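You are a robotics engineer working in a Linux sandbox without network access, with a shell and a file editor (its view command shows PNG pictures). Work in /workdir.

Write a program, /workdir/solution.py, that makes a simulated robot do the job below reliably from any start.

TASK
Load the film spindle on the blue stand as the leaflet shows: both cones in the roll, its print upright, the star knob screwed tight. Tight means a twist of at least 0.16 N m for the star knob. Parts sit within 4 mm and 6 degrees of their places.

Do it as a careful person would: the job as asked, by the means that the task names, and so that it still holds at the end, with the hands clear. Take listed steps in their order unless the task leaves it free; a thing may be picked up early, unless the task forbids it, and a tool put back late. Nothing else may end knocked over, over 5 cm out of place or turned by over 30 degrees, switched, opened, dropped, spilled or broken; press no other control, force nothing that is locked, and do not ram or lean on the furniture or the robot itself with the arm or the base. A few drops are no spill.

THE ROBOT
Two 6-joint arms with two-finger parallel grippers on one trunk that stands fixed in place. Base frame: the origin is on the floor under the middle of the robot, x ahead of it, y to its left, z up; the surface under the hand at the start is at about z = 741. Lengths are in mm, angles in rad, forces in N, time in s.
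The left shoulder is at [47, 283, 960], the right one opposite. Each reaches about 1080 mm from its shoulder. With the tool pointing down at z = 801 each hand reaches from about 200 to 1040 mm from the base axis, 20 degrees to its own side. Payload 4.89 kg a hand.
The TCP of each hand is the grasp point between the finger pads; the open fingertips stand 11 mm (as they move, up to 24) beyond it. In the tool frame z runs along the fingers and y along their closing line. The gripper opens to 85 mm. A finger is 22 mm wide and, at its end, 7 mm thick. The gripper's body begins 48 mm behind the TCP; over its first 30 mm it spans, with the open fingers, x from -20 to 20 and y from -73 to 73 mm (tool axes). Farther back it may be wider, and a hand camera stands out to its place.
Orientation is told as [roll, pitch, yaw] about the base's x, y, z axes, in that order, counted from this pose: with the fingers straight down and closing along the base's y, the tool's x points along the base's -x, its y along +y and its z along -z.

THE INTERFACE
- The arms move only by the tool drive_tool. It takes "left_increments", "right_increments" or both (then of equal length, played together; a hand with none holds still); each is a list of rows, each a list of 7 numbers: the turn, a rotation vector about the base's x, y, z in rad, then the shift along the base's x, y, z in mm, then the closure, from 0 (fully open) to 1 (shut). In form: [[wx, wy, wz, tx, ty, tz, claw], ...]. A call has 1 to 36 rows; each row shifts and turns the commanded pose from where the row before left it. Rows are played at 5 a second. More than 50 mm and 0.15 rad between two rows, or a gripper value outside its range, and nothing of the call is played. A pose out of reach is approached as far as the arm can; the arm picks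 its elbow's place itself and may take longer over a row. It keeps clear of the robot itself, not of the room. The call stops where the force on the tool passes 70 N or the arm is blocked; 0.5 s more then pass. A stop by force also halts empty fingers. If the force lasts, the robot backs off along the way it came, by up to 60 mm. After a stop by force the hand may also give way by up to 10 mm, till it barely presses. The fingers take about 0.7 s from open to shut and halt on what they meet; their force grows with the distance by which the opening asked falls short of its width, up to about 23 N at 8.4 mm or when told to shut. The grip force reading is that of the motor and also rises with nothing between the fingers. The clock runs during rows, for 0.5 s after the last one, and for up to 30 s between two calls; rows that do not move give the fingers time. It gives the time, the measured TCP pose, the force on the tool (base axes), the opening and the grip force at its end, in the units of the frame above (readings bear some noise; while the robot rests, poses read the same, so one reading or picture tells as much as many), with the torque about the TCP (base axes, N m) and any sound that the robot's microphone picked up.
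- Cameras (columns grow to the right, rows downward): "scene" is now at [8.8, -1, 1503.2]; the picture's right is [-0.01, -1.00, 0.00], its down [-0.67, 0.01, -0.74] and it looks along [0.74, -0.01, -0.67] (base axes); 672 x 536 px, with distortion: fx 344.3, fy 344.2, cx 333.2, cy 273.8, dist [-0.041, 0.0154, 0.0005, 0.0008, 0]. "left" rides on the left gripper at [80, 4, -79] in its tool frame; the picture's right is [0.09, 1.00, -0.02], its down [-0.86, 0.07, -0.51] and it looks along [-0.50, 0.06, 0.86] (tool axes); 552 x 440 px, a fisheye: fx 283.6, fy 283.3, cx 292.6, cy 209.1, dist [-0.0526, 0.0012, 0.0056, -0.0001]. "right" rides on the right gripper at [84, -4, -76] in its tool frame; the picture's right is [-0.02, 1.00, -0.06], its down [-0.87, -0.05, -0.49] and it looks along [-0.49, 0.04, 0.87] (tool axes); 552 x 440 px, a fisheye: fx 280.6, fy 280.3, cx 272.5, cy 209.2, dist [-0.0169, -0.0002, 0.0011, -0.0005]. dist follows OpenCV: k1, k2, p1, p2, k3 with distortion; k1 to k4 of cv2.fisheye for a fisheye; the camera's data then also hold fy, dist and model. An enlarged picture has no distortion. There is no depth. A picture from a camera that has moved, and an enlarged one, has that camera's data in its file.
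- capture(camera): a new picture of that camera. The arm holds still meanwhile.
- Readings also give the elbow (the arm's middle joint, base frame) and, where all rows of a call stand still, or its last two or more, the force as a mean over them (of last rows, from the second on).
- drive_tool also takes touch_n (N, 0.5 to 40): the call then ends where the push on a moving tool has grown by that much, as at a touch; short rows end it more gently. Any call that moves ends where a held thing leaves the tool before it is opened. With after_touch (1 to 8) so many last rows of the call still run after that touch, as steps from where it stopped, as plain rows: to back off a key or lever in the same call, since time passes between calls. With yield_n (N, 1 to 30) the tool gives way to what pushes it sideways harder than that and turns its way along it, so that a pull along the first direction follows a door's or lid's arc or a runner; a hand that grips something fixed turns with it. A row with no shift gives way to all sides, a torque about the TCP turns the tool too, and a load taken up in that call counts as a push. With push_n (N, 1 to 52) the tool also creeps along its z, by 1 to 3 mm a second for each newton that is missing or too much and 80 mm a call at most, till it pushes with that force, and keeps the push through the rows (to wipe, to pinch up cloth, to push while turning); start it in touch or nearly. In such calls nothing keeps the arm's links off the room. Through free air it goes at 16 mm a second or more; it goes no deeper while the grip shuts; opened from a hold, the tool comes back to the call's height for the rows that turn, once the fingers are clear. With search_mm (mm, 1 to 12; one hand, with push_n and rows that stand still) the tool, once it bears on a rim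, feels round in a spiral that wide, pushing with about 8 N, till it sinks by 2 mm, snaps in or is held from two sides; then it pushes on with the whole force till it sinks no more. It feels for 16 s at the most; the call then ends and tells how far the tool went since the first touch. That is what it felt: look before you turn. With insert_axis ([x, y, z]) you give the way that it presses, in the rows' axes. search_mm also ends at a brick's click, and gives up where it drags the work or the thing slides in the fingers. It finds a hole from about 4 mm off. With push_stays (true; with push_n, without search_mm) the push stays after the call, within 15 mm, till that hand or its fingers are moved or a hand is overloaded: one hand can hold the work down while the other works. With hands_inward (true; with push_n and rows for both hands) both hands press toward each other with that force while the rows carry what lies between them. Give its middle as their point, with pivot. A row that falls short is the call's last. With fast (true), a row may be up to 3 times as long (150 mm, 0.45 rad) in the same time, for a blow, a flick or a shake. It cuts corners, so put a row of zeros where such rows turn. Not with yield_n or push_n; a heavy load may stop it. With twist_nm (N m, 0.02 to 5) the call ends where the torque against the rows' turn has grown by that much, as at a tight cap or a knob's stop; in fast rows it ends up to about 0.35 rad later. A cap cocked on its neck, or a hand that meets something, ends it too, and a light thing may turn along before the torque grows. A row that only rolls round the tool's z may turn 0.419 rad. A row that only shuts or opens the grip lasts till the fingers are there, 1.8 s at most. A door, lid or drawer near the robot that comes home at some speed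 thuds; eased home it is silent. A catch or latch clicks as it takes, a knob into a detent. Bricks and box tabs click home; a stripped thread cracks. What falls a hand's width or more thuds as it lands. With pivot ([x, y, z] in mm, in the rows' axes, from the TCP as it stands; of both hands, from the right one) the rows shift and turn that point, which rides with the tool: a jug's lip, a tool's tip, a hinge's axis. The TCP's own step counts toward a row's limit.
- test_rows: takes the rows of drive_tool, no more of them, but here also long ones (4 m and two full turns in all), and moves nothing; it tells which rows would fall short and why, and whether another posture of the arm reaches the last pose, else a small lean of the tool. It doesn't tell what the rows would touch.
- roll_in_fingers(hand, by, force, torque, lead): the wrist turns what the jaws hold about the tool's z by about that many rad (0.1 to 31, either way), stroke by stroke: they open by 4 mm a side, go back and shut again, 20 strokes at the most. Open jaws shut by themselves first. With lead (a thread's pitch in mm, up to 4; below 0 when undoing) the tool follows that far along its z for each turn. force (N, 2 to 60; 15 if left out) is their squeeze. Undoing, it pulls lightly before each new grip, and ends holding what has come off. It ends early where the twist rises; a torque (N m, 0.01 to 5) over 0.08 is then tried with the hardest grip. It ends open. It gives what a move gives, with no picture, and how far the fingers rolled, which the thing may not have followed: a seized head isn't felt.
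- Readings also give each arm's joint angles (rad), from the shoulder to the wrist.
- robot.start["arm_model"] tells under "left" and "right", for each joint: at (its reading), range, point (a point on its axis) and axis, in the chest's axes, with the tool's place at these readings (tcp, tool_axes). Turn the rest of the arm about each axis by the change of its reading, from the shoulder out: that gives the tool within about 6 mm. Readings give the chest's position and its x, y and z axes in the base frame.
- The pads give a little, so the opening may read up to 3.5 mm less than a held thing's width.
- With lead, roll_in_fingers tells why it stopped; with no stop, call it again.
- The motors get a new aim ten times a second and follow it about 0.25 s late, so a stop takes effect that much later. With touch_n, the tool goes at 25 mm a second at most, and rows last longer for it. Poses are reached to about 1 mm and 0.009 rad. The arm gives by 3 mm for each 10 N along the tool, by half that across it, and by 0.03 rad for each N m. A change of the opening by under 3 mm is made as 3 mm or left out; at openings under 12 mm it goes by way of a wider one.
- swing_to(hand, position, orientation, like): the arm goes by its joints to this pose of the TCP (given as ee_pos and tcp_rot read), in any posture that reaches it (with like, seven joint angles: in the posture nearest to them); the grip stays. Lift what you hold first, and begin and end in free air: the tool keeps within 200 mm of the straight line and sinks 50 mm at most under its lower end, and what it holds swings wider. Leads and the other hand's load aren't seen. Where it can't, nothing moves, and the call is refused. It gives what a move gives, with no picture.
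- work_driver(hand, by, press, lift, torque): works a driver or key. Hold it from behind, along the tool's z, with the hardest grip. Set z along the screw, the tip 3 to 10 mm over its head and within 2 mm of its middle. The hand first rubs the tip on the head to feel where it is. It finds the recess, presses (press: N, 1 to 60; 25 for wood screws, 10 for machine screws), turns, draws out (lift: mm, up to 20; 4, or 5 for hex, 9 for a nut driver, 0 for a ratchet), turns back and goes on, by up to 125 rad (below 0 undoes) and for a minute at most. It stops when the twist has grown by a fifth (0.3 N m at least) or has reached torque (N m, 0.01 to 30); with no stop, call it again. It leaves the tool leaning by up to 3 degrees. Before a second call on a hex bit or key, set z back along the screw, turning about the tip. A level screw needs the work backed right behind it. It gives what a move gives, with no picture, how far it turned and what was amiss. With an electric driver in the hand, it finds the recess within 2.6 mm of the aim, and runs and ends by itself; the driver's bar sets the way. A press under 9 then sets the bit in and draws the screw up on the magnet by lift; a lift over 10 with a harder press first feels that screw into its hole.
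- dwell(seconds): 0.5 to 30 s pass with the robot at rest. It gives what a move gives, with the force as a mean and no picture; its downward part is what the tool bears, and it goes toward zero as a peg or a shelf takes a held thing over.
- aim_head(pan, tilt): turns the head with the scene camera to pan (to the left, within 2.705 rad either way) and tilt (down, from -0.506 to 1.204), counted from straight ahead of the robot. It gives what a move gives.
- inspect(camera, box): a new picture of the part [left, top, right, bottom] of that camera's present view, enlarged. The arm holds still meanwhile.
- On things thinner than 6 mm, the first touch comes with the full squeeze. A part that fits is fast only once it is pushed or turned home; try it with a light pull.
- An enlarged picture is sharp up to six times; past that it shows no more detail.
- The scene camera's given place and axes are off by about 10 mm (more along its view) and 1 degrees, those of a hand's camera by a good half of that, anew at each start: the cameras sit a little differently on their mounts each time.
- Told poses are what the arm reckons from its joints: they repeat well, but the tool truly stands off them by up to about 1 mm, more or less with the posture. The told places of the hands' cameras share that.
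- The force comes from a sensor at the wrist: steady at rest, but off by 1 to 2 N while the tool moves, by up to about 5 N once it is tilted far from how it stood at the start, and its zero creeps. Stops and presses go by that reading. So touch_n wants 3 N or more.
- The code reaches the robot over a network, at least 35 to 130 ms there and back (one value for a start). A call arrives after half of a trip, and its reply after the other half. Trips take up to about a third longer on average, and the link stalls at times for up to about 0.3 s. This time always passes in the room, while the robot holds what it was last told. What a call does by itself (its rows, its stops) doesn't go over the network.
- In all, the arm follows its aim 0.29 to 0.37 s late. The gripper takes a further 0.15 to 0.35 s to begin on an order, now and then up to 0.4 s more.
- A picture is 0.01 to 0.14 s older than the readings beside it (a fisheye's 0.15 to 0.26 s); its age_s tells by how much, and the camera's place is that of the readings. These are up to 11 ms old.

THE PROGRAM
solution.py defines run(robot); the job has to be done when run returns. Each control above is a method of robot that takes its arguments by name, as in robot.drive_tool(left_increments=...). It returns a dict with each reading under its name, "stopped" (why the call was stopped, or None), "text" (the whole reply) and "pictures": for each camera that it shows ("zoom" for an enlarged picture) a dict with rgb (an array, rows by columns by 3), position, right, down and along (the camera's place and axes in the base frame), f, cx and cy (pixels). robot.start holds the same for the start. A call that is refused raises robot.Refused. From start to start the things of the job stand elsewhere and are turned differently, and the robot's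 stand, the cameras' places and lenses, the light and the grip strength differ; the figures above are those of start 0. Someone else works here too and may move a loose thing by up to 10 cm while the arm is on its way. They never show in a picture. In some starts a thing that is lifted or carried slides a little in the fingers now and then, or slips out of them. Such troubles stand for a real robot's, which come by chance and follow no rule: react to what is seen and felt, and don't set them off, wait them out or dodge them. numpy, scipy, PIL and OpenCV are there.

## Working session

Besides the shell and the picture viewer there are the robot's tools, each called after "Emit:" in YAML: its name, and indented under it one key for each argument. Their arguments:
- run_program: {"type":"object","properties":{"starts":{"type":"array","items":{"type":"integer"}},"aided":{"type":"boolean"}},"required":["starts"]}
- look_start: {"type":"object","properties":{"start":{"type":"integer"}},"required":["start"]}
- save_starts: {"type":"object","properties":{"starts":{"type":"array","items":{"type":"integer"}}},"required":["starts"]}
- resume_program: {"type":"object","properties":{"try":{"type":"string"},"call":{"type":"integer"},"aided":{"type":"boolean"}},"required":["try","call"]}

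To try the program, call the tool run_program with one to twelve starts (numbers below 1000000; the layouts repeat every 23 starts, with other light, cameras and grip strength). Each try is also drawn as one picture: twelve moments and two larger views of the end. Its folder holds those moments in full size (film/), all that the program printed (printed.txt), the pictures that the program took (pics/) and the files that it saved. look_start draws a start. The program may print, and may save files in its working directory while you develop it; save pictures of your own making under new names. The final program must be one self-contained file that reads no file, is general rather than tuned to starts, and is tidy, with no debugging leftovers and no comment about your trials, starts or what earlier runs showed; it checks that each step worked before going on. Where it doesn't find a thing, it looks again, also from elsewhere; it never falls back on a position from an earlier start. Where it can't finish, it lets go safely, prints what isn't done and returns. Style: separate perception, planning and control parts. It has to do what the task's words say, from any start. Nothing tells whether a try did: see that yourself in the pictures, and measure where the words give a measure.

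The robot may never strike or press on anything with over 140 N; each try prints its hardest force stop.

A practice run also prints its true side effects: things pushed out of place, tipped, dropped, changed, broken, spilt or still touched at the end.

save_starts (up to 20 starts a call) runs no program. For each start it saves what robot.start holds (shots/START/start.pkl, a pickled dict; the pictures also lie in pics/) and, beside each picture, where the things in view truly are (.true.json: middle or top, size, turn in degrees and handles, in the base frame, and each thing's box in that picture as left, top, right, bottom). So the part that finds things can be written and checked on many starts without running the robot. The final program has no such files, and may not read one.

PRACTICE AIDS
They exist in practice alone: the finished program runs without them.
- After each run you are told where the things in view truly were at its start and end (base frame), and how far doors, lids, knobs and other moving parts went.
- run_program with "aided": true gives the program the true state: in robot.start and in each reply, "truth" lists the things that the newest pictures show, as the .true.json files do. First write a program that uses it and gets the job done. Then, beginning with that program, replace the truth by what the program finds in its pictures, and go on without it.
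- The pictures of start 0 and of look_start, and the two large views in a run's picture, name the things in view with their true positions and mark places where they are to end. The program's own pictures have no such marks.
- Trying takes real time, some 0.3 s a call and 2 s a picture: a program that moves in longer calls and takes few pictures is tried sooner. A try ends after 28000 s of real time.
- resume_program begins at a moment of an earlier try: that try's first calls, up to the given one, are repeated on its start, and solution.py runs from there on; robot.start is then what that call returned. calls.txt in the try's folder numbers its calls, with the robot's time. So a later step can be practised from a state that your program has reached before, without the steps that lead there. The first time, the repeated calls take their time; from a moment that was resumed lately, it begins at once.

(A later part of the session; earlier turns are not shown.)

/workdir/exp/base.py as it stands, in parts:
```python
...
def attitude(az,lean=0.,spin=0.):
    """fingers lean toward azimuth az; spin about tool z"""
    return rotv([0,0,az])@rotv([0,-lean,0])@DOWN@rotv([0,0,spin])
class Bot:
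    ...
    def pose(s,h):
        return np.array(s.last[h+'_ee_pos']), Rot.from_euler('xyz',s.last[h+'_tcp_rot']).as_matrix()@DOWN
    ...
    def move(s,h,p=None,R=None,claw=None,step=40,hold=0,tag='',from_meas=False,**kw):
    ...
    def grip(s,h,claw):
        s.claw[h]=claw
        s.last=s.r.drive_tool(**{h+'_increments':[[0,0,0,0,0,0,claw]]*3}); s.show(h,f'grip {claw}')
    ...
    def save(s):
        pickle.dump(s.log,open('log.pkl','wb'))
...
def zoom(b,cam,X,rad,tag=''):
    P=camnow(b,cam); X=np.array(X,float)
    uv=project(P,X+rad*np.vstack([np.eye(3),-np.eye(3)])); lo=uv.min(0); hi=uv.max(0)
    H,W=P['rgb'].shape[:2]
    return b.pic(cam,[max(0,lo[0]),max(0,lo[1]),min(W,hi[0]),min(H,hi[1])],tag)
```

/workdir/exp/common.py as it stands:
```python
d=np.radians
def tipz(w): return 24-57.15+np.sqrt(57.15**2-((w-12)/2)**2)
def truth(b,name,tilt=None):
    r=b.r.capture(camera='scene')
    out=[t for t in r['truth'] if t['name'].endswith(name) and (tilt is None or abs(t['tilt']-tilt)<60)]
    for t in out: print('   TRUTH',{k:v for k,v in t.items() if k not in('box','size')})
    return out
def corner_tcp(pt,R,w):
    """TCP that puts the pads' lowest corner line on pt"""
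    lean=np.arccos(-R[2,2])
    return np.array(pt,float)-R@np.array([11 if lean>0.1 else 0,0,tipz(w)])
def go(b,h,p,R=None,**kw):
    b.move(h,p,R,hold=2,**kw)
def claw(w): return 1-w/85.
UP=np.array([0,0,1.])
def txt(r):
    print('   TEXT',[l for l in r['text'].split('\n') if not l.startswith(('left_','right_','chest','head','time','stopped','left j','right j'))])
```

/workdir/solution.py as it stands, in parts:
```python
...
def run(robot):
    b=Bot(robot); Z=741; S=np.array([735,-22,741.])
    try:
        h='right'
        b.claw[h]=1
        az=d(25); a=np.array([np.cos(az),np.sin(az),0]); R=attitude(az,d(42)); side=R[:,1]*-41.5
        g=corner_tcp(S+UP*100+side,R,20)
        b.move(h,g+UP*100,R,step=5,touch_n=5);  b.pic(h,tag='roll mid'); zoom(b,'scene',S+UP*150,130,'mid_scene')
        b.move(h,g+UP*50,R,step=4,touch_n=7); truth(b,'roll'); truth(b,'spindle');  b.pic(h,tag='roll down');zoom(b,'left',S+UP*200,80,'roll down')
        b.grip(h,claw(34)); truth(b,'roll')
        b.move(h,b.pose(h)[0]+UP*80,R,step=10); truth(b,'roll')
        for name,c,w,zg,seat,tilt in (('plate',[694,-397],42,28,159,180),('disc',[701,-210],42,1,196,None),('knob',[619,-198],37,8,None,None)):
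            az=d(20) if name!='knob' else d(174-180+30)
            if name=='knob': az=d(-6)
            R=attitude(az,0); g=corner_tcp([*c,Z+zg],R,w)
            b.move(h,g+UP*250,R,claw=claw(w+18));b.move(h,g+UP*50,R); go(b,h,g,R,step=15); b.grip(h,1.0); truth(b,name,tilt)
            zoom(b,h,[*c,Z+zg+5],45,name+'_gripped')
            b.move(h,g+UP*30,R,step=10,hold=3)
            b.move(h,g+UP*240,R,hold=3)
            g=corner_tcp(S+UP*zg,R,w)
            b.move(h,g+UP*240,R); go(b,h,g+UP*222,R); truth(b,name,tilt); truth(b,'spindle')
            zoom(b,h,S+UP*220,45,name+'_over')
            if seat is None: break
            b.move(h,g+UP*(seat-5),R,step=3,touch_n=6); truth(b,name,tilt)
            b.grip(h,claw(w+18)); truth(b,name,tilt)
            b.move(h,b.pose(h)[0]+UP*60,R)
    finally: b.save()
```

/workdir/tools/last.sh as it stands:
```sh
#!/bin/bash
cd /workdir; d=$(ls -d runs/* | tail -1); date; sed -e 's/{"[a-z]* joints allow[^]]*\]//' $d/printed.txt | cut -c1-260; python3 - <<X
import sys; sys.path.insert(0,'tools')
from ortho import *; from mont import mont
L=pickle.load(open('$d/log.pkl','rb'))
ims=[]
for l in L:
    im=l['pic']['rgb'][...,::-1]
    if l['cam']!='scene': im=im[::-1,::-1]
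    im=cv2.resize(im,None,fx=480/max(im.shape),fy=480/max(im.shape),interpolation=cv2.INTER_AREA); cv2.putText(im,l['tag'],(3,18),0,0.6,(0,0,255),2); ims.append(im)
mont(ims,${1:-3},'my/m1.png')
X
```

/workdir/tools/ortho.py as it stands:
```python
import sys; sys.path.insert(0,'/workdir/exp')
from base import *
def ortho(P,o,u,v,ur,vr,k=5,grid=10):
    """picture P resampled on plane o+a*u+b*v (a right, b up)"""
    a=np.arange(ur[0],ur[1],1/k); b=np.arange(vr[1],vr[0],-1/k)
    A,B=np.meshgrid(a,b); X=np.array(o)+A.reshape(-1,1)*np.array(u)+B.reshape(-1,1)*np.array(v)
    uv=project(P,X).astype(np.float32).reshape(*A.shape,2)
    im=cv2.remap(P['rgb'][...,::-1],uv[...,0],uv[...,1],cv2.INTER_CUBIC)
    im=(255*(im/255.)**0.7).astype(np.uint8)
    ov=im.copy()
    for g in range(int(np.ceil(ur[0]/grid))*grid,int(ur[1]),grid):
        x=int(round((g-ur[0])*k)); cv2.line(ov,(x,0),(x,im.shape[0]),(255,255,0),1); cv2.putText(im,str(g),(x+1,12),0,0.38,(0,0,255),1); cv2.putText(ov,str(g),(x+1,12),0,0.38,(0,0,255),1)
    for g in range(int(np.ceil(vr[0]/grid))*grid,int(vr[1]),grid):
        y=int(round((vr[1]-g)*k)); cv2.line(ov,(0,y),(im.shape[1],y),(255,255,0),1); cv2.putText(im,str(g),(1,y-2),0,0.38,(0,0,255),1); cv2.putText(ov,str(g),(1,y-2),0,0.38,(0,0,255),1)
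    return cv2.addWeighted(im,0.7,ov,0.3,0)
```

```bash
/workdir/tools/last.sh 4
```

```text
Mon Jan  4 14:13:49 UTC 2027
[132.6]  ->[745.5 -62.9 966.1] right p=[744.8, -63.1, 966.2] r=[0.003, -0.732, 0.434] F=[0.1, -1.8, -3.0] T=[0.01, 0.11, 0.2] w=20.4 g=33.6 stop=None {}
[136.2]  ->[745.5 -62.9 916.1] right p=[745.3, -62.7, 923.4] r=[0.003, -0.738, 0.433] F=[-0.5, -1.9, -1.0] T=[0.08, 0.21, 0.24] w=20.0 g=34.1 stop=stopped in row 13 (right hand): the force on the tool changed by as mu {}
   TRUTH {'name': 'printed film roll', 'centre': [734.0, -25.0, 860.0], 'yaw': -123.0, 'tilt': 1, 'foot_top_z': [797.0, 922.0]}
   TRUTH {'name': 'spindle', 'centre': [734.0, -23.0, 854.0], 'yaw': -57.0, 'tilt': 1, 'foot_top_z': [750.0, 958.0]}
[138.3] grip 0.6 right p=[745.3, -62.7, 923.4] r=[0.002, -0.736, 0.434] F=[0.5, -2.1, 1.5] T=[0.19, 0.21, 0.25] w=34.0 g=0.1 stop=None {}
   TRUTH {'name': 'printed film roll', 'centre': [734.0, -23.0, 860.0], 'yaw': -123.0, 'tilt': 0, 'foot_top_z': [798.0, 922.0]}
[140.8]  ->[ 745.3  -62.7 1003.4] right p=[745.2, -63.1, 1002.8] r=[0.002, -0.736, 0.434] F=[0.5, -1.9, 0.6] T=[0.2, 0.14, 0.21] w=34.0 g=0.1 stop=None {}
   TRUTH {'name': 'printed film roll', 'centre': [734.0, -23.0, 860.0], 'yaw': -123.0, 'tilt': 0, 'foot_top_z': [798.0, 922.0]}
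[143.6]  ->[ 694. -397. 1041.] right p=[694.0, -397.5, 1041.6] r=[0.0, 0.0, 0.354] F=[-0.4, 0.3, -0.2] T=[-0.06, -0.04, 0.01] w=60.0 g=0.0 stop=None {}
[145.3]  ->[ 694. -397.  841.] right p=[694.3, -397.4, 841.6] r=[-0.002, 0.0, 0.354] F=[-0.1, 0.3, 0.4] T=[-0.03, -0.02, 0.02] w=60.0 g=0.0 stop=None {}
[147.2]  ->[ 694. -397.  791.] right p=[693.6, -397.0, 791.2] r=[-0.002, 0.0, 0.354] F=[-0.1, -0.1, 0.3] T=[0.01, -0.03, 0.01] w=60.0 g=0.1 stop=None {}
[149.1] grip 1.0 right p=[693.7, -397.2, 791.4] r=[-0.002, 0.0, 0.354] F=[-0.1, 0.1, 0.1] T=[0.03, -0.03, 0.0] w=38.8 g=33.8 stop=None {}
   TRUTH {'name': 'side plate', 'centre': [694.0, -397.0, 760.0], 'yaw': -84.0, 'tilt': 180, 'foot_top_z': [741.0, 778.0]}
[151.2]  ->[ 694. -397.  821.] right p=[693.8, -397.1, 821.0] r=[-0.002, 0.0, 0.354] F=[-0.1, 0.2, -1.9] T=[-0.04, -0.03, -0.01] w=38.8 g=33.5 stop=None {}
[152.5]  ->[ 694. -397. 1031.] right p=[693.8, -397.1, 927.6] r=[-0.002, -0.002, 0.354] F=[-0.3, 0.0, -0.5] T=[0.01, -0.03, -0.01] w=0.0 g=24.7 stop=stopped in row 4 (right hand): the held thing left the tool; the comma {}
[155.4]  ->[ 735.  -22. 1031.] right p=[734.1, -21.8, 1030.5] r=[-0.002, 0.002, 0.354] F=[-0.5, -0.3, 0.0] T=[0.05, -0.08, -0.01] w=0.0 g=24.3 stop=None {}
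[156.7]  ->[ 735.  -22. 1013.] right p=[734.3, -21.9, 1012.7] r=[-0.002, 0.0, 0.354] F=[-0.5, 0.2, 0.4] T=[-0.02, -0.08, 0.04] w=0.0 g=24.9 stop=None {}
[160.2]  ->[735. -22. 945.] right p=[734.8, -22.0, 980.8] r=[-0.002, 0.0, 0.354] F=[-0.8, 0.2, 1.0] T=[0.0, -0.05, 0.01] w=0.0 g=24.3 stop=stopped in row 14 (right hand): the force on the tool changed by as mu {}
[162.4] grip 0.2941176470588235 right p=[734.8, -22.0, 980.7] r=[-0.002, 0.0, 0.354] F=[-0.2, 0.0, 0.1] T=[0.0, -0.02, 0.02] w=60.8 g=0.1 stop=None {}
[163.6]  ->[ 734.8  -22.  1040.7] right p=[734.6, -22.0, 1040.1] r=[-0.002, 0.0, 0.354] F=[-0.3, 0.0, -0.5] T=[0.01, -0.05, 0.0] w=60.8 g=0.1 stop=None {}
[165.5]  ->[ 701. -210. 1014.] right p=[700.5, -210.7, 1014.8] r=[0.0, 0.0, 0.354] F=[0.0, 0.3, -0.4] T=[-0.03, 0.0, 0.0] w=60.8 g=0.1 stop=None {}
[167.2]  ->[ 701. -210.  814.] right p=[700.3, -210.3, 814.4] r=[-0.002, 0.0, 0.354] F=[-0.4, 0.2, 0.4] T=[-0.01, -0.08, 0.02] w=60.8 g=0.1 stop=None {}
[169.1]  ->[ 701. -210.  764.] right p=[700.5, -210.3, 764.1] r=[-0.002, 0.0, 0.354] F=[0.0, 0.3, 0.3] T=[-0.03, 0.01, 0.02] w=60.8 g=0.2 stop=None {}
[171.0] grip 1.0 right p=[700.5, -210.3, 764.2] r=[-0.002, 0.0, 0.354] F=[0.0, -0.1, 0.5] T=[0.03, -0.01, 0.03] w=41.6 g=33.3 stop=None {}
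[173.1]  ->[ 701. -210.  794.] right p=[700.2, -210.4, 794.1] r=[-0.002, 0.0, 0.354] F=[-0.5, 0.3, -0.4] T=[-0.04, -0.06, -0.01] w=41.6 g=33.5 stop=None {}
[175.6]  ->[ 701. -210. 1004.] right p=[700.5, -210.5, 1004.3] r=[-0.002, 0.0, 0.354] F=[-0.3, 0.4, -0.4] T=[-0.07, -0.06, -0.02] w=41.6 g=33.4 stop=None {}
[177.2]  ->[ 735.  -22. 1004.] right p=[734.2, -22.3, 1003.6] r=[-0.002, 0.002, 0.354] F=[-0.5, -0.3, -0.4] T=[0.06, -0.11, 0.03] w=41.6 g=33.5 stop=None {}
[178.6]  ->[735. -22. 986.] right p=[734.4, -22.0, 986.3] r=[-0.002, 0.0, 0.354] F=[-0.3, 0.3, 0.2] T=[-0.05, -0.04, 0.02] w=41.6 g=33.5 stop=None {}
[181.7]  ->[735. -22. 955.] right p=[734.2, -22.4, 955.3] r=[-0.002, 0.0, 0.354] F=[-0.3, 0.1, 0.1] T=[-0.02, -0.04, 0.03] w=41.6 g=33.8 stop=None {}
[183.5] grip 0.2941176470588235 right p=[734.2, -22.4, 955.5] r=[-0.002, 0.0, 0.354] F=[-0.6, 0.1, 0.5] T=[-0.03, -0.09, 0.03] w=60.8 g=0.0 stop=None {}
[184.7]  ->[ 734.2  -22.4 1015.5] right p=[733.4, -22.5, 1015.7] r=[-0.002, 0.0, 0.354] F=[-0.2, 0.3, -0.7] T=[-0.02, -0.02, -0.01] w=60.8 g=0.1 stop=None {}
[186.6]  ->[ 619.  -198.  1021.6] right p=[618.1, -198.4, 1021.5] r=[0.003, 0.0, -0.101] F=[0.0, 0.4, -0.4] T=[-0.08, 0.01, 0.01] w=55.6 g=0.0 stop=None {}
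[188.3]  ->[ 619.  -198.   821.6] right p=[617.9, -198.4, 821.9] r=[0.0, 0.002, -0.1] F=[-0.2, 0.3, 0.4] T=[-0.01, -0.04, 0.05] w=55.6 g=0.0 stop=None {}
[190.2]  ->[ 619.  -198.   771.6] right p=[618.1, -198.2, 771.5] r=[0.0, 0.0, -0.1] F=[-0.3, -0.1, 0.3] T=[0.0, -0.05, 0.02] w=55.6 g=0.1 stop=None {}
[192.5] grip 1.0 right p=[618.2, -198.2, 771.6] r=[0.0, 0.0, -0.1] F=[-0.5, 0.0, 0.2] T=[-0.02, -0.09, 0.02] w=41.2 g=33.8 stop=None {}
[194.6]  ->[ 619.  -198.   801.6] right p=[618.4, -198.4, 801.6] r=[0.0, 0.0, -0.1] F=[-0.2, 0.3, -0.5] T=[-0.05, -0.02, 0.0] w=41.2 g=33.4 stop=None {}
[197.1]  ->[ 619.  -198.  1011.6] right p=[618.1, -198.4, 1011.8] r=[0.0, 0.0, -0.1] F=[-0.4, -0.1, -0.7] T=[0.01, -0.05, 0.0] w=41.2 g=33.7 stop=None {}
[199.0]  ->[ 735.   -22.  1011.6] right p=[734.0, -22.6, 1011.8] r=[0.0, 0.002, -0.1] F=[-0.5, -0.2, -0.5] T=[0.04, -0.1, -0.02] w=41.2 g=33.6 stop=None {}
[200.3]  ->[735.  -22.  993.6] right p=[734.2, -22.3, 994.3] r=[0.0, 0.0, -0.1] F=[-0.4, 0.0, 0.4] T=[0.01, -0.08, 0.02] w=41.2 g=33.8 stop=None {}
```

View /workdir/my/m1.png

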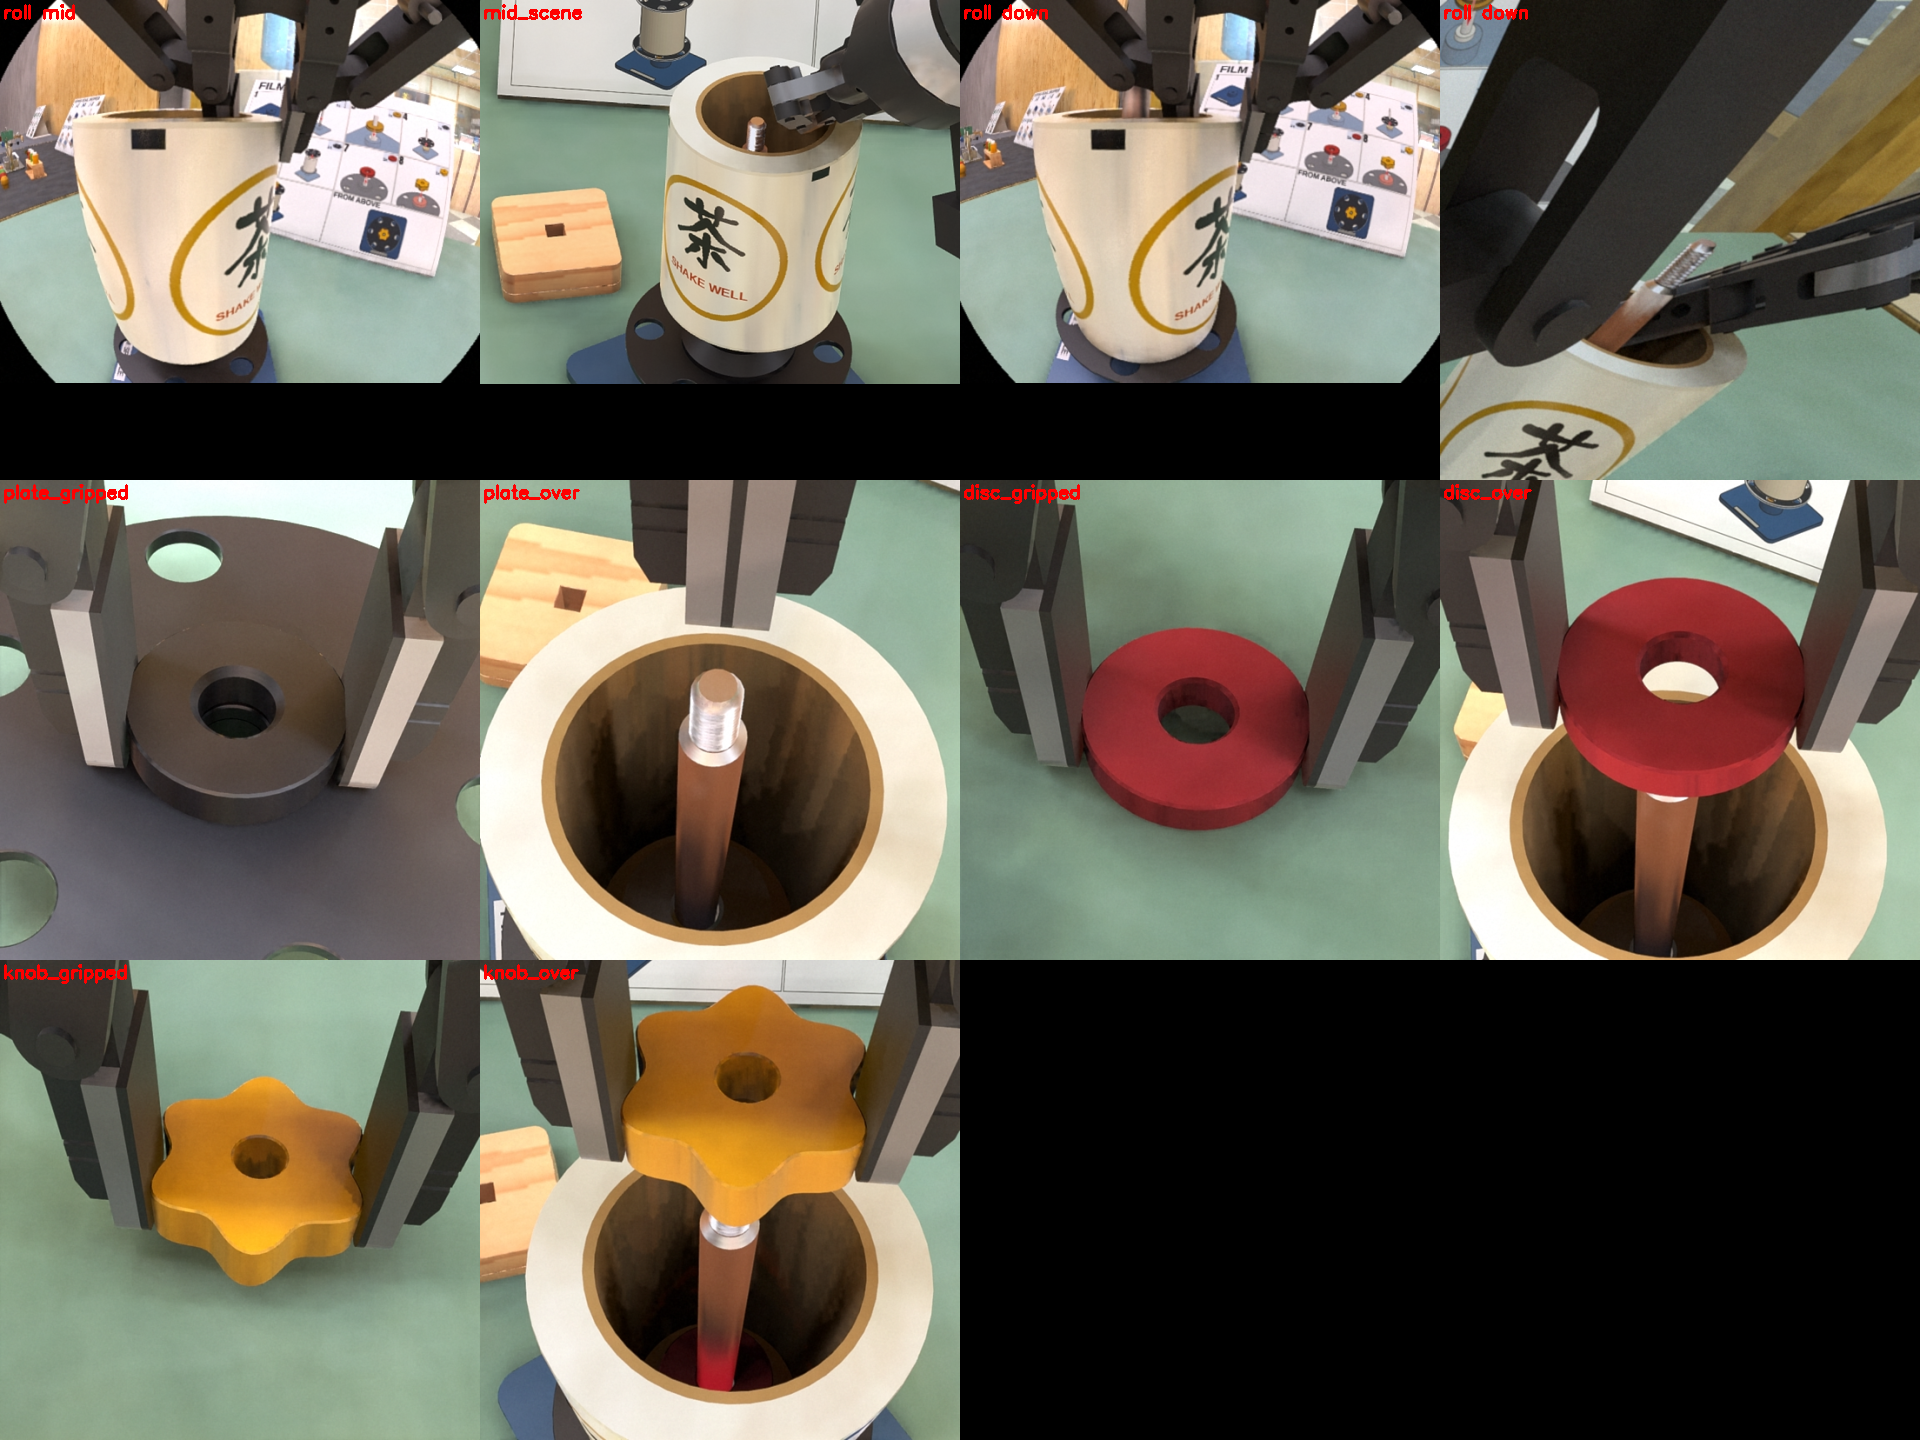

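```bash
cd /workdir; sed -n 100,125p runs/009_start52/calls.txt | tr '\n' ';'; python3 -c "
import cv2
im=cv2.imread('runs/009_start52/film.png'); print(im.shape); cv2.imwrite('my/m2.png',cv2.resize(im,None,fx=0.75,fy=0.75,interpolation=cv2.INTER_AREA))"
```

```text
100 136.4 s capture;101 136.4 s capture;102 136.6 s inspect;103 138.3 s drive_tool;104 138.3 s capture;105 140.8 s drive_tool;106 140.9 s capture;107 143.6 s drive_tool;108 145.3 s drive_tool;109 147.2 s drive_tool;110 149.1 s drive_tool;111 149.2 s capture;112 149.2 s inspect;113 151.2 s drive_tool;114 152.5 s drive_tool;115 155.4 s drive_tool;116 156.7 s drive_tool;117 156.8 s capture;118 156.8 s capture;119 156.9 s inspect;120 160.2 s drive_tool;121 160.3 s capture;122 162.4 s drive_tool;123 162.5 s capture;124 163.6 s drive_tool;125 165.5 s drive_tool;(1000, 1280, 3)
```

View /workdir/my/m2.png

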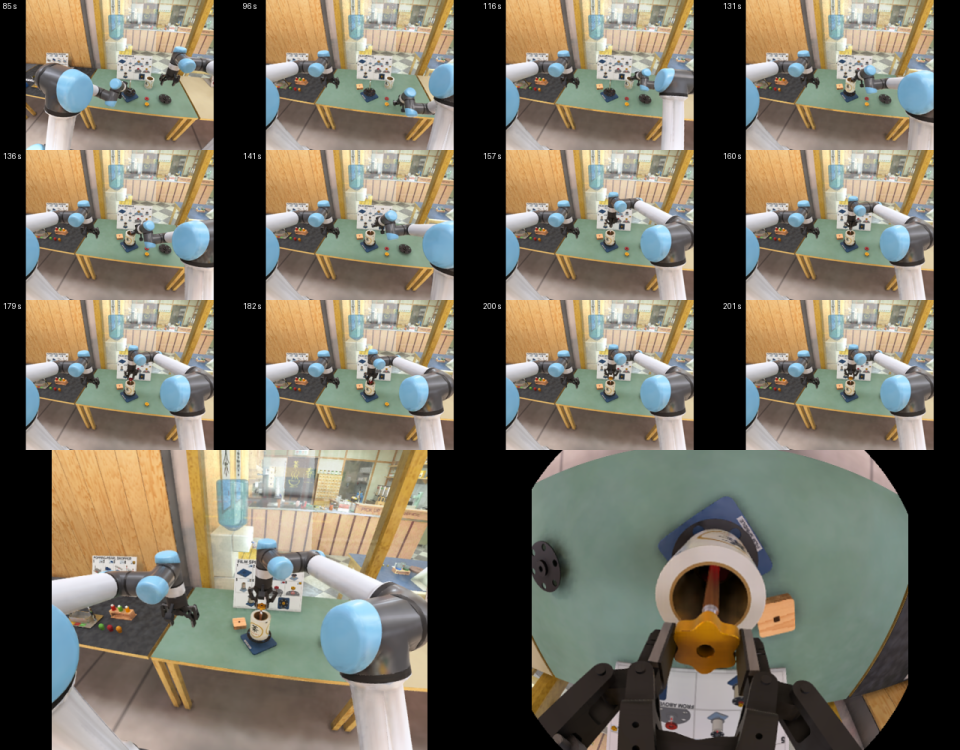

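```bash
cd /workdir; cat > exp/e6.py <<'E'
def run(robot):
    b=Bot(robot); Z=741; S=np.array([735,-22,741.])
    try:
        h='right'
        print(robot.start['text'])
        b.grip(h,0); truth(b,'plate',180)
        zoom(b,h,[694,-397,770],90,'fallen')
        for name,c,w,zg,seat,tilt in (('plate',[694,-397],42,28,159,180),('disc',[701,-210],42,1,196,None),('knob',[619,-198],37,8,None,None)):
            az=d(20) if name!='knob' else d(-6)
            R=attitude(az,0); g=corner_tcp([*c,Z+zg],R,w)
            b.move(h,g+UP*250,R,claw=claw(w+25));b.move(h,g+UP*50,R); go(b,h,g,R,step=15,touch_n=5); b.grip(h,1.0); truth(b,name,tilt)
            zoom(b,h,[*c,Z+zg+5],45,name+'_gripped')
            b.move(h,g+UP*30,R,step=10,hold=3)
            if b.move(h,g+UP*240,R,hold=3)['stopped']: return
            g=corner_tcp(S+UP*zg,R,w)
            b.move(h,g+UP*240,R); go(b,h,g+UP*222,R); truth(b,name,tilt); truth(b,'spindle')
            zoom(b,h,S+UP*220,45,name+'_over')
            if seat is None: break
            b.move(h,g+UP*(seat-5),R,step=3,touch_n=6); truth(b,name,tilt)
            if b.pose(h)[0][2]>g[2]+seat+4: return
            b.grip(h,claw(w+18)); truth(b,name,tilt)
            b.move(h,b.pose(h)[0]+UP*60,R)
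        az=d(-40); a=np.array([np.cos(az),np.sin(az),0])
        b.move('left',S+UP*190-a*110,attitude(az,d(50)),hold=2); zoom(b,'left',S+UP*215,35,'side')
    finally: b.save()
E
cat exp/base.py exp/common.py exp/e6.py > solution.py
```

```text
(no output)
```

Emit:
resume_program:
  try: "009_start52"
  call: 114
  aided: true

```text
start 52: the program ran to its end; ended at 177 s after 21 calls; force stops 0; side effects: fs spindle is still touched; picture: runs/010_start52/film.png
truly, at the start (base frame, mm): spindle middle [856.0, 94.0, 852.0], turned -78.0 degrees; brass pulley middle [654.0, 104.0, 747.0], turned 145.0 degrees; side plate middle [729.0, 358.0, 760.0], turned -20.0 degrees; printed film roll middle [904.0, -254.0, 803.0], turned -143.0 degrees; side plate middle [694.0, -397.0, 760.0], turned -84.0 degrees; red brake disc middle [701.0, -210.0, 745.0], turned -157.0 degrees; star knob middle [619.0, -198.0, 751.0], turned 174.0 degrees; spindle holder middle [856.0, 94.0, 753.0], turned -76.0 degrees; loading stand middle [735.0, -22.0, 754.0], turned -147.0 degrees
truly, at the end (base frame, mm): spindle middle [735.0, -22.0, 854.0], turned -57.0 degrees; side plate middle [735.0, -22.0, 803.0], turned -35.0 degrees; printed film roll middle [734.0, -23.0, 860.0], turned -123.0 degrees; side plate middle [715.0, -375.0, 760.0], turned -126.0 degrees; red brake disc middle [701.0, -210.0, 745.0], turned -157.0 degrees; star knob middle [619.0, -198.0, 751.0], turned 174.0 degrees; loading stand middle [735.0, -22.0, 754.0], turned -147.0 degrees; spindle holder middle [856.0, 94.0, 753.0], turned -77.0 degrees; film spindle leaflet middle [1120.0, -75.0, 884.0], turned -91.0 degrees
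]
right_elbow: [196.9, -436.8, 1362.0]
right joints allow a turn about the tool's z of: [3.491, -2.443]
chest position: [-0.0, -0.2, 960.0]
chest axes: [[1.0, 0.0, 0.0], [0.0, 1.0, 0.0], [0.0, 0.0, 1.0]]
head pan, tilt: [0.079, 0.634]
[156.0] grip 0 right p=[693.9, -397.3, 1031.0] r=[-0.002, 0.0, 0.355] F=[-0.4, -0.1, -0.3] T=[0.01, -0.05, 0.0] w=84.8 g=0.1 stop=None {'heard': 'thud'}
   TRUTH {'name': 'side plate', 'centre': [700.0, -347.0, 761.0], 'yaw': -115.0, 'tilt': 176, 'foot_top_z': [736.0, 787.0]}
[157.7]  ->[ 694. -397. 1041.] right p=[694.1, -397.1, 1040.9] r=[-0.002, 0.0, 0.346] F=[-0.3, 0.3, -0.3] T=[-0.03, -0.04, -0.02] w=66.8 g=0.1 stop=None {}
[159.4]  ->[ 694. -397.  841.] right p=[694.1, -397.0, 840.9] r=[-0.002, 0.0, 0.346] F=[-0.5, -0.1, 0.4] T=[0.0, -0.07, 0.04] w=66.8 g=0.1 stop=None {}
[162.2]  ->[ 694. -397.  791.] right p=[694.1, -397.0, 795.0] r=[0.0, 0.0, 0.346] F=[-0.4, -0.6, 1.9] T=[0.08, -0.06, 0.03] w=67.2 g=0.3 stop=stopped in row 5 (right hand): the force on the tool changed by as muc {}
[164.5] grip 1.0 right p=[695.6, -397.6, 801.7] r=[-0.005, -0.005, 0.346] F=[-0.8, -0.9, 14.3] T=[0.06, -0.14, -0.02] w=0.0 g=27.2 stop=None {}
   TRUTH {'name': 'side plate', 'centre': [716.0, -376.0, 759.0], 'yaw': -126.0, 'tilt': 180, 'foot_top_z': [741.0, 778.0]}
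[166.6]  ->[ 694. -397.  821.] right p=[694.1, -396.6, 821.0] r=[-0.002, 0.004, 0.345] F=[-0.3, 0.2, -0.2] T=[-0.03, -0.04, 0.0] w=0.0 g=27.0 stop=None {}
[169.1]  ->[ 694. -397. 1031.] right p=[693.7, -396.7, 1031.1] r=[-0.002, 0.004, 0.345] F=[0.0, 0.0, -0.6] T=[-0.01, 0.02, 0.01] w=0.0 g=27.3 stop=None {}
[171.8]  ->[ 735.  -22. 1031.] right p=[735.5, -21.4, 1030.6] r=[-0.003, 0.005, 0.345] F=[-0.5, 0.0, 0.1] T=[0.01, -0.1, 0.02] w=0.0 g=27.7 stop=None {}
[173.1]  ->[ 735.  -22. 1013.] right p=[735.5, -21.8, 1013.0] r=[-0.002, 0.004, 0.345] F=[-0.4, 0.0, 0.4] T=[0.01, -0.03, 0.0] w=0.0 g=27.7 stop=None {}
   TRUTH {'name': 'side plate', 'centre': [715.0, -375.0, 760.0], 'yaw': -126.0, 'tilt': 180, 'foot_top_z': [741.0, 778.0]}
   TRUTH {'name': 'spindle', 'centre': [735.0, -22.0, 854.0], 'yaw': -57.0, 'tilt': 0, 'foot_top_z': [750.0, 957.0]}
[176.7]  ->[735. -22. 945.] right p=[735.5, -21.7, 980.8] r=[-0.002, 0.005, 0.345] F=[-0.5, 0.0, 1.3] T=[0.0, -0.02, 0.01] w=0.0 g=27.6 stop=stopped in row 14 (right hand): the force on the tool changed by as mu {}
   TRUTH {'name': 'side plate', 'centre': [715.0, -375.0, 760.0], 'yaw': -126.0, 'tilt': 180, 'foot_top_z': [741.0, 778.0]}
```

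```bash
/workdir/tools/last.sh 4
```

```text
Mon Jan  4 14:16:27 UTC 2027
time: 153.8
left_ee_pos: [560.1, 299.6, 999.9]
left_tcp_rot: [-0.004, 0.0, -0.009]
left_ft_force: [-0.1, -0.8, 0.4]
left_mean force: [-0.2, -0.74, 0.12]
left_ft_torque: [0.12, -0.01, 0.0]
left_grip_width: 85.2
left_gripper_force: 0.1
left_joint angles: [-0.028, 0.073, 0.0, 1.868, 1.941, 1.567, -0.038]
left_elbow: [91.1, 414.1, 1383.9]
right_ee_pos: [693.8, -397.3, 1031.3]
right_tcp_rot: [-0.002, 0.0, 0.355]
right_ft_force: [0.0, -0.1, -1.5]
right_mean force: [-0.47, -0.1, -1.14]
right_ft_torque: [0.01, -0.01, 0.0]
right_grip_width: 38.8
right_gripper_force: 33.4
right_joint angles: [-0.176, 0.33, 0.0, 1.468, 1.799, 1.573, -0.531]
right_elbow: [196.9, -436.8, 1362.0]
right joints allow a turn about the tool's z of: [3.491, -2.443]
chest position: [-0.0, -0.2, 960.0]
chest axes: [[1.0, 0.0, 0.0], [0.0, 1.0, 0.0], [0.0, 0.0, 1.0]]
head pan, tilt: [0.079, 0.634]
[156.0] grip 0 right p=[693.9, -397.3, 1031.0] r=[-0.002, 0.0, 0.355] F=[-0.4, -0.1, -0.3] T=[0.01, -0.05, 0.0] w=84.8 g=0.1 stop=None {'heard': 'thud'}
   TRUTH {'name': 'side plate', 'centre': [700.0, -347.0, 761.0], 'yaw': -115.0, 'tilt': 176, 'foot_top_z': [736.0, 787.0]}
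[157.7]  ->[ 694. -397. 1041.] right p=[694.1, -397.1, 1040.9] r=[-0.002, 0.0, 0.346] F=[-0.3, 0.3, -0.3] T=[-0.03, -0.04, -0.02] w=66.8 g=0.1 stop=None {}
[159.4]  ->[ 694. -397.  841.] right p=[694.1, -397.0, 840.9] r=[-0.002, 0.0, 0.346] F=[-0.5, -0.1, 0.4] T=[0.0, -0.07, 0.04] w=66.8 g=0.1 stop=None {}
[162.2]  ->[ 694. -397.  791.] right p=[694.1, -397.0, 795.0] r=[0.0, 0.0, 0.346] F=[-0.4, -0.6, 1.9] T=[0.08, -0.06, 0.03] w=67.2 g=0.3 stop=stopped in row 5 (right hand): the force on the tool changed by as muc {}
[164.5] grip 1.0 right p=[695.6, -397.6, 801.7] r=[-0.005, -0.005, 0.346] F=[-0.8, -0.9, 14.3] T=[0.06, -0.14, -0.02] w=0.0 g=27.2 stop=None {}
   TRUTH {'name': 'side plate', 'centre': [716.0, -376.0, 759.0], 'yaw': -126.0, 'tilt': 180, 'foot_top_z': [741.0, 778.0]}
[166.6]  ->[ 694. -397.  821.] right p=[694.1, -396.6, 821.0] r=[-0.002, 0.004, 0.345] F=[-0.3, 0.2, -0.2] T=[-0.03, -0.04, 0.0] w=0.0 g=27.0 stop=None {}
[169.1]  ->[ 694. -397. 1031.] right p=[693.7, -396.7, 1031.1] r=[-0.002, 0.004, 0.345] F=[0.0, 0.0, -0.6] T=[-0.01, 0.02, 0.01] w=0.0 g=27.3 stop=None {}
[171.8]  ->[ 735.  -22. 1031.] right p=[735.5, -21.4, 1030.6] r=[-0.003, 0.005, 0.345] F=[-0.5, 0.0, 0.1] T=[0.01, -0.1, 0.02] w=0.0 g=27.7 stop=None {}
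[173.1]  ->[ 735.  -22. 1013.] right p=[735.5, -21.8, 1013.0] r=[-0.002, 0.004, 0.345] F=[-0.4, 0.0, 0.4] T=[0.01, -0.03, 0.0] w=0.0 g=27.7 stop=None {}
   TRUTH {'name': 'side plate', 'centre': [715.0, -375.0, 760.0], 'yaw': -126.0, 'tilt': 180, 'foot_top_z': [741.0, 778.0]}
   TRUTH {'name': 'spindle', 'centre': [735.0, -22.0, 854.0], 'yaw': -57.0, 'tilt': 0, 'foot_top_z': [750.0, 957.0]}
[176.7]  ->[735. -22. 945.] right p=[735.5, -21.7, 980.8] r=[-0.002, 0.005, 0.345] F=[-0.5, 0.0, 1.3] T=[0.0, -0.02, 0.01] w=0.0 g=27.6 stop=stopped in row 14 (right hand): the force on the tool changed by as mu {}
   TRUTH {'name': 'side plate', 'centre': [715.0, -375.0, 760.0], 'yaw': -126.0, 'tilt': 180, 'foot_top_z': [741.0, 778.0]}
```

View /workdir/my/m1.png

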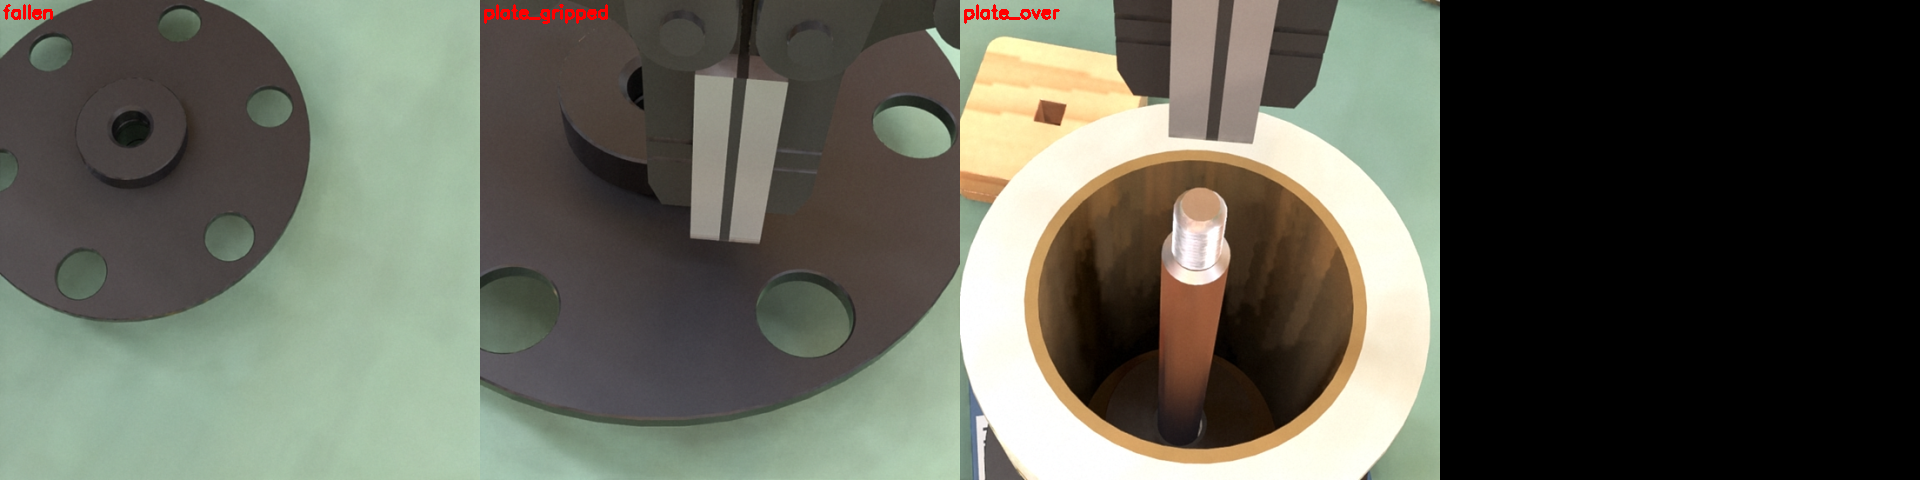

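```bash
cd /workdir; python3 - <<'E'
s=open('exp/e6.py').read()
i=s.index("        print(robot.start"); j=s.index("        for name")
s=s[:i]+"        b.claw[h]=1\n"+s[j:]
s=s.replace("""            b.move(h,g+UP*250,R,claw=claw(w+25));b.move(h,g+UP*50,R); go(b,h,g,R,step=15,touch_n=5); b.grip(h,1.0); truth(b,name,tilt)
            zoom(b,h,[*c,Z+zg+5],45,name+'_gripped')
            b.move(h,g+UP*30,R,step=10,hold=3)
            if b.move(h,g+UP*240,R,hold=3)['stopped']: return
""","""            if name!='plate':
                b.move(h,g+UP*250,R,claw=claw(w+25));b.move(h,g+UP*50,R); go(b,h,g,R,step=15,touch_n=5); b.grip(h,1.0); truth(b,name,tilt)
                b.move(h,g+UP*30,R,step=10,hold=3)
                if b.move(h,g+UP*240,R,hold=3)['stopped']: return
            if b.last['right_grip_width']<10: return
""")
open('exp/e6.py','w').write(s)
E
cat exp/base.py exp/common.py exp/e6.py > solution.py
```

```text
(no output)
```

Emit:
resume_program:
  try: "009_start52"
  call: 114
  aided: true

```text
start 52: the program ran to its end; ended at 203 s after 37 calls; force stops 0; side effects: none; picture: runs/011_start52/film.png
truly, at the start (base frame, mm): spindle middle [856.0, 94.0, 852.0], turned -78.0 degrees; brass pulley middle [654.0, 104.0, 747.0], turned 145.0 degrees; side plate middle [729.0, 358.0, 760.0], turned -20.0 degrees; printed film roll middle [904.0, -254.0, 803.0], turned -143.0 degrees; side plate middle [694.0, -397.0, 760.0], turned -84.0 degrees; red brake disc middle [701.0, -210.0, 745.0], turned -157.0 degrees; star knob middle [619.0, -198.0, 751.0], turned 174.0 degrees; spindle holder middle [856.0, 94.0, 753.0], turned -76.0 degrees; loading stand middle [735.0, -22.0, 754.0], turned -147.0 degrees
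truly, at the end (base frame, mm): spindle middle [735.0, -22.0, 854.0], turned -57.0 degrees; side plate middle [735.0, -22.0, 803.0], turned -35.0 degrees; printed film roll middle [734.0, -23.0, 860.0], turned -123.0 degrees; side plate middle [735.0, -22.0, 916.0], turned -88.0 degrees; red brake disc middle [735.0, -22.0, 939.0], turned -157.0 degrees; star knob middle [637.0, -135.0, 751.0], turned 173.0 degrees; loading stand middle [735.0, -22.0, 754.0], turned -147.0 degrees; spindle holder middle [856.0, 94.0, 753.0], turned -77.0 degrees
10. 1004.] right p=[700.5, -210.0, 1004.1] r=[0.0, 0.001, 0.344] F=[-0.3, 0.2, -0.7] T=[-0.03, -0.04, 0.0] w=41.6 g=33.4 stop=None {}
[181.5]  ->[ 735.  -22. 1004.] right p=[734.3, -21.7, 1003.6] r=[0.0, 0.001, 0.344] F=[-0.5, -0.4, -0.2] T=[0.04, -0.08, 0.01] w=41.6 g=34.0 stop=None {}
[182.8]  ->[735. -22. 986.] right p=[734.4, -21.7, 985.6] r=[0.0, 0.001, 0.344] F=[-0.2, -0.1, 0.3] T=[0.04, -0.03, 0.01] w=41.6 g=33.6 stop=None {}
   TRUTH {'name': 'red brake disc', 'centre': [735.0, -22.0, 966.0], 'yaw': -157.0, 'tilt': 0, 'foot_top_z': [962.0, 970.0]}
   TRUTH {'name': 'spindle', 'centre': [735.0, -22.0, 854.0], 'yaw': -57.0, 'tilt': 0, 'foot_top_z': [750.0, 957.0]}
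[186.3]  ->[735. -22. 955.] right p=[734.7, -21.8, 958.3] r=[0.0, 0.0, 0.344] F=[-0.1, 0.1, 0.5] T=[-0.01, -0.04, 0.01] w=41.6 g=34.0 stop=stopped in row 11 (right hand): the force on the tool changed by as mu {}
   TRUTH {'name': 'red brake disc', 'centre': [735.0, -22.0, 939.0], 'yaw': -157.0, 'tilt': 0, 'foot_top_z': [935.0, 942.0]}
[188.1] grip 0.2941176470588235 right p=[734.7, -21.8, 958.3] r=[0.0, 0.0, 0.344] F=[-0.4, 0.0, 0.3] T=[-0.01, -0.06, 0.01] w=60.8 g=0.1 stop=None {}
   TRUTH {'name': 'red brake disc', 'centre': [735.0, -22.0, 939.0], 'yaw': -157.0, 'tilt': 0, 'foot_top_z': [935.0, 942.0]}
[189.3]  ->[ 734.7  -21.8 1018.3] right p=[734.6, -21.7, 1018.2] r=[0.0, 0.0, 0.344] F=[-0.2, 0.3, -0.4] T=[-0.03, -0.01, 0.0] w=60.8 g=0.0 stop=None {}
[191.2]  ->[ 619.  -198.  1021.6] right p=[618.5, -198.7, 1021.4] r=[0.005, 0.002, -0.105] F=[-0.3, 0.1, -0.2] T=[-0.01, -0.01, 0.0] w=60.8 g=0.1 stop=None {}
[192.9]  ->[ 619.  -198.   821.6] right p=[618.6, -198.1, 821.4] r=[0.002, 0.0, -0.112] F=[-0.1, 0.5, 0.5] T=[-0.08, -0.02, 0.0] w=60.4 g=0.1 stop=None {}
[196.0]  ->[ 619.  -198.   771.6] right p=[619.1, -198.1, 771.7] r=[0.002, -0.002, -0.112] F=[-0.1, 0.4, 0.5] T=[-0.05, -0.01, 0.01] w=60.4 g=0.1 stop=None {}
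[198.3] grip 1.0 right p=[619.1, -198.1, 771.7] r=[0.002, -0.002, -0.112] F=[0.0, 0.2, 0.3] T=[-0.02, 0.02, 0.01] w=0.0 g=25.3 stop=None {}
   TRUTH {'name': 'star knob', 'centre': [637.0, -135.0, 751.0], 'yaw': 173.0, 'tilt': 0, 'foot_top_z': [741.0, 762.0]}
[200.3]  ->[ 619.  -198.   801.6] right p=[618.4, -198.0, 801.0] r=[0.002, -0.002, -0.112] F=[-0.4, 0.1, -0.4] T=[-0.02, -0.06, -0.02] w=0.0 g=25.4 stop=None {}
[202.8]  ->[ 619.  -198.  1011.6] right p=[618.6, -198.1, 1011.6] r=[0.002, -0.002, -0.112] F=[-0.4, -0.1, -0.6] T=[0.01, -0.04, 0.02] w=0.0 g=25.3 stop=None {}
```

```bash
/workdir/tools/last.sh 4 | grep -E "TRUTH|stopped|grip"; tail -1 /workdir/runs/011*/calls.txt
```

```text
   TRUTH {'name': 'side plate', 'centre': [736.0, -22.0, 981.0], 'yaw': -88.0, 'tilt': 180, 'foot_top_z': [962.0, 1000.0]}
   TRUTH {'name': 'spindle', 'centre': [735.0, -22.0, 854.0], 'yaw': -57.0, 'tilt': 0, 'foot_top_z': [750.0, 957.0]}
[163.8]  ->[735. -22. 945.] right p=[735.3, -22.5, 948.3] r=[0.0, 0.001, 0.344] F=[-0.7, -0.4, 1.2] T=[-0.13, 0.01, 0.01] w=38.0 g=33.7 stop=stopped in row 23 (right hand): the force on the tool changed by as mu {}
   TRUTH {'name': 'side plate', 'centre': [736.0, -22.0, 916.0], 'yaw': -88.0, 'tilt': 180, 'foot_top_z': [897.0, 935.0]}
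[165.6] grip 0.2941176470588235 right p=[735.3, -22.5, 948.4] r=[0.0, 0.001, 0.344] F=[-0.2, 0.3, 0.2] T=[-0.04, -0.02, 0.0] w=60.4 g=0.1 stop=None {}
   TRUTH {'name': 'side plate', 'centre': [735.0, -22.0, 916.0], 'yaw': -88.0, 'tilt': 180, 'foot_top_z': [898.0, 935.0]}
[175.3] grip 1.0 right p=[700.7, -210.3, 764.5] r=[0.0, 0.0, 0.344] F=[0.0, 0.2, 3.3] T=[-0.08, 0.02, 0.02] w=41.6 g=34.4 stop=None {}
   TRUTH {'name': 'red brake disc', 'centre': [701.0, -210.0, 745.0], 'yaw': -157.0, 'tilt': 0, 'foot_top_z': [741.0, 749.0]}
   TRUTH {'name': 'red brake disc', 'centre': [735.0, -22.0, 966.0], 'yaw': -157.0, 'tilt': 0, 'foot_top_z': [962.0, 970.0]}
   TRUTH {'name': 'spindle', 'centre': [735.0, -22.0, 854.0], 'yaw': -57.0, 'tilt': 0, 'foot_top_z': [750.0, 957.0]}
[186.3]  ->[735. -22. 955.] right p=[734.7, -21.8, 958.3] r=[0.0, 0.0, 0.344] F=[-0.1, 0.1, 0.5] T=[-0.01, -0.04, 0.01] w=41.6 g=34.0 stop=stopped in row 11 (right hand): the force on the tool changed by as mu {}
   TRUTH {'name': 'red brake disc', 'centre': [735.0, -22.0, 939.0], 'yaw': -157.0, 'tilt': 0, 'foot_top_z': [935.0, 942.0]}
[188.1] grip 0.2941176470588235 right p=[734.7, -21.8, 958.3] r=[0.0, 0.0, 0.344] F=[-0.4, 0.0, 0.3] T=[-0.01, -0.06, 0.01] w=60.8 g=0.1 stop=None {}
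   TRUTH {'name': 'red brake disc', 'centre': [735.0, -22.0, 939.0], 'yaw': -157.0, 'tilt': 0, 'foot_top_z': [935.0, 942.0]}
[198.3] grip 1.0 right p=[619.1, -198.1, 771.7] r=[0.002, -0.002, -0.112] F=[0.0, 0.2, 0.3] T=[-0.02, 0.02, 0.01] w=0.0 g=25.3 stop=None {}
   TRUTH {'name': 'star knob', 'centre': [637.0, -135.0, 751.0], 'yaw': 173.0, 'tilt': 0, 'foot_top_z': [741.0, 762.0]}
151 202.8 s drive_tool
```

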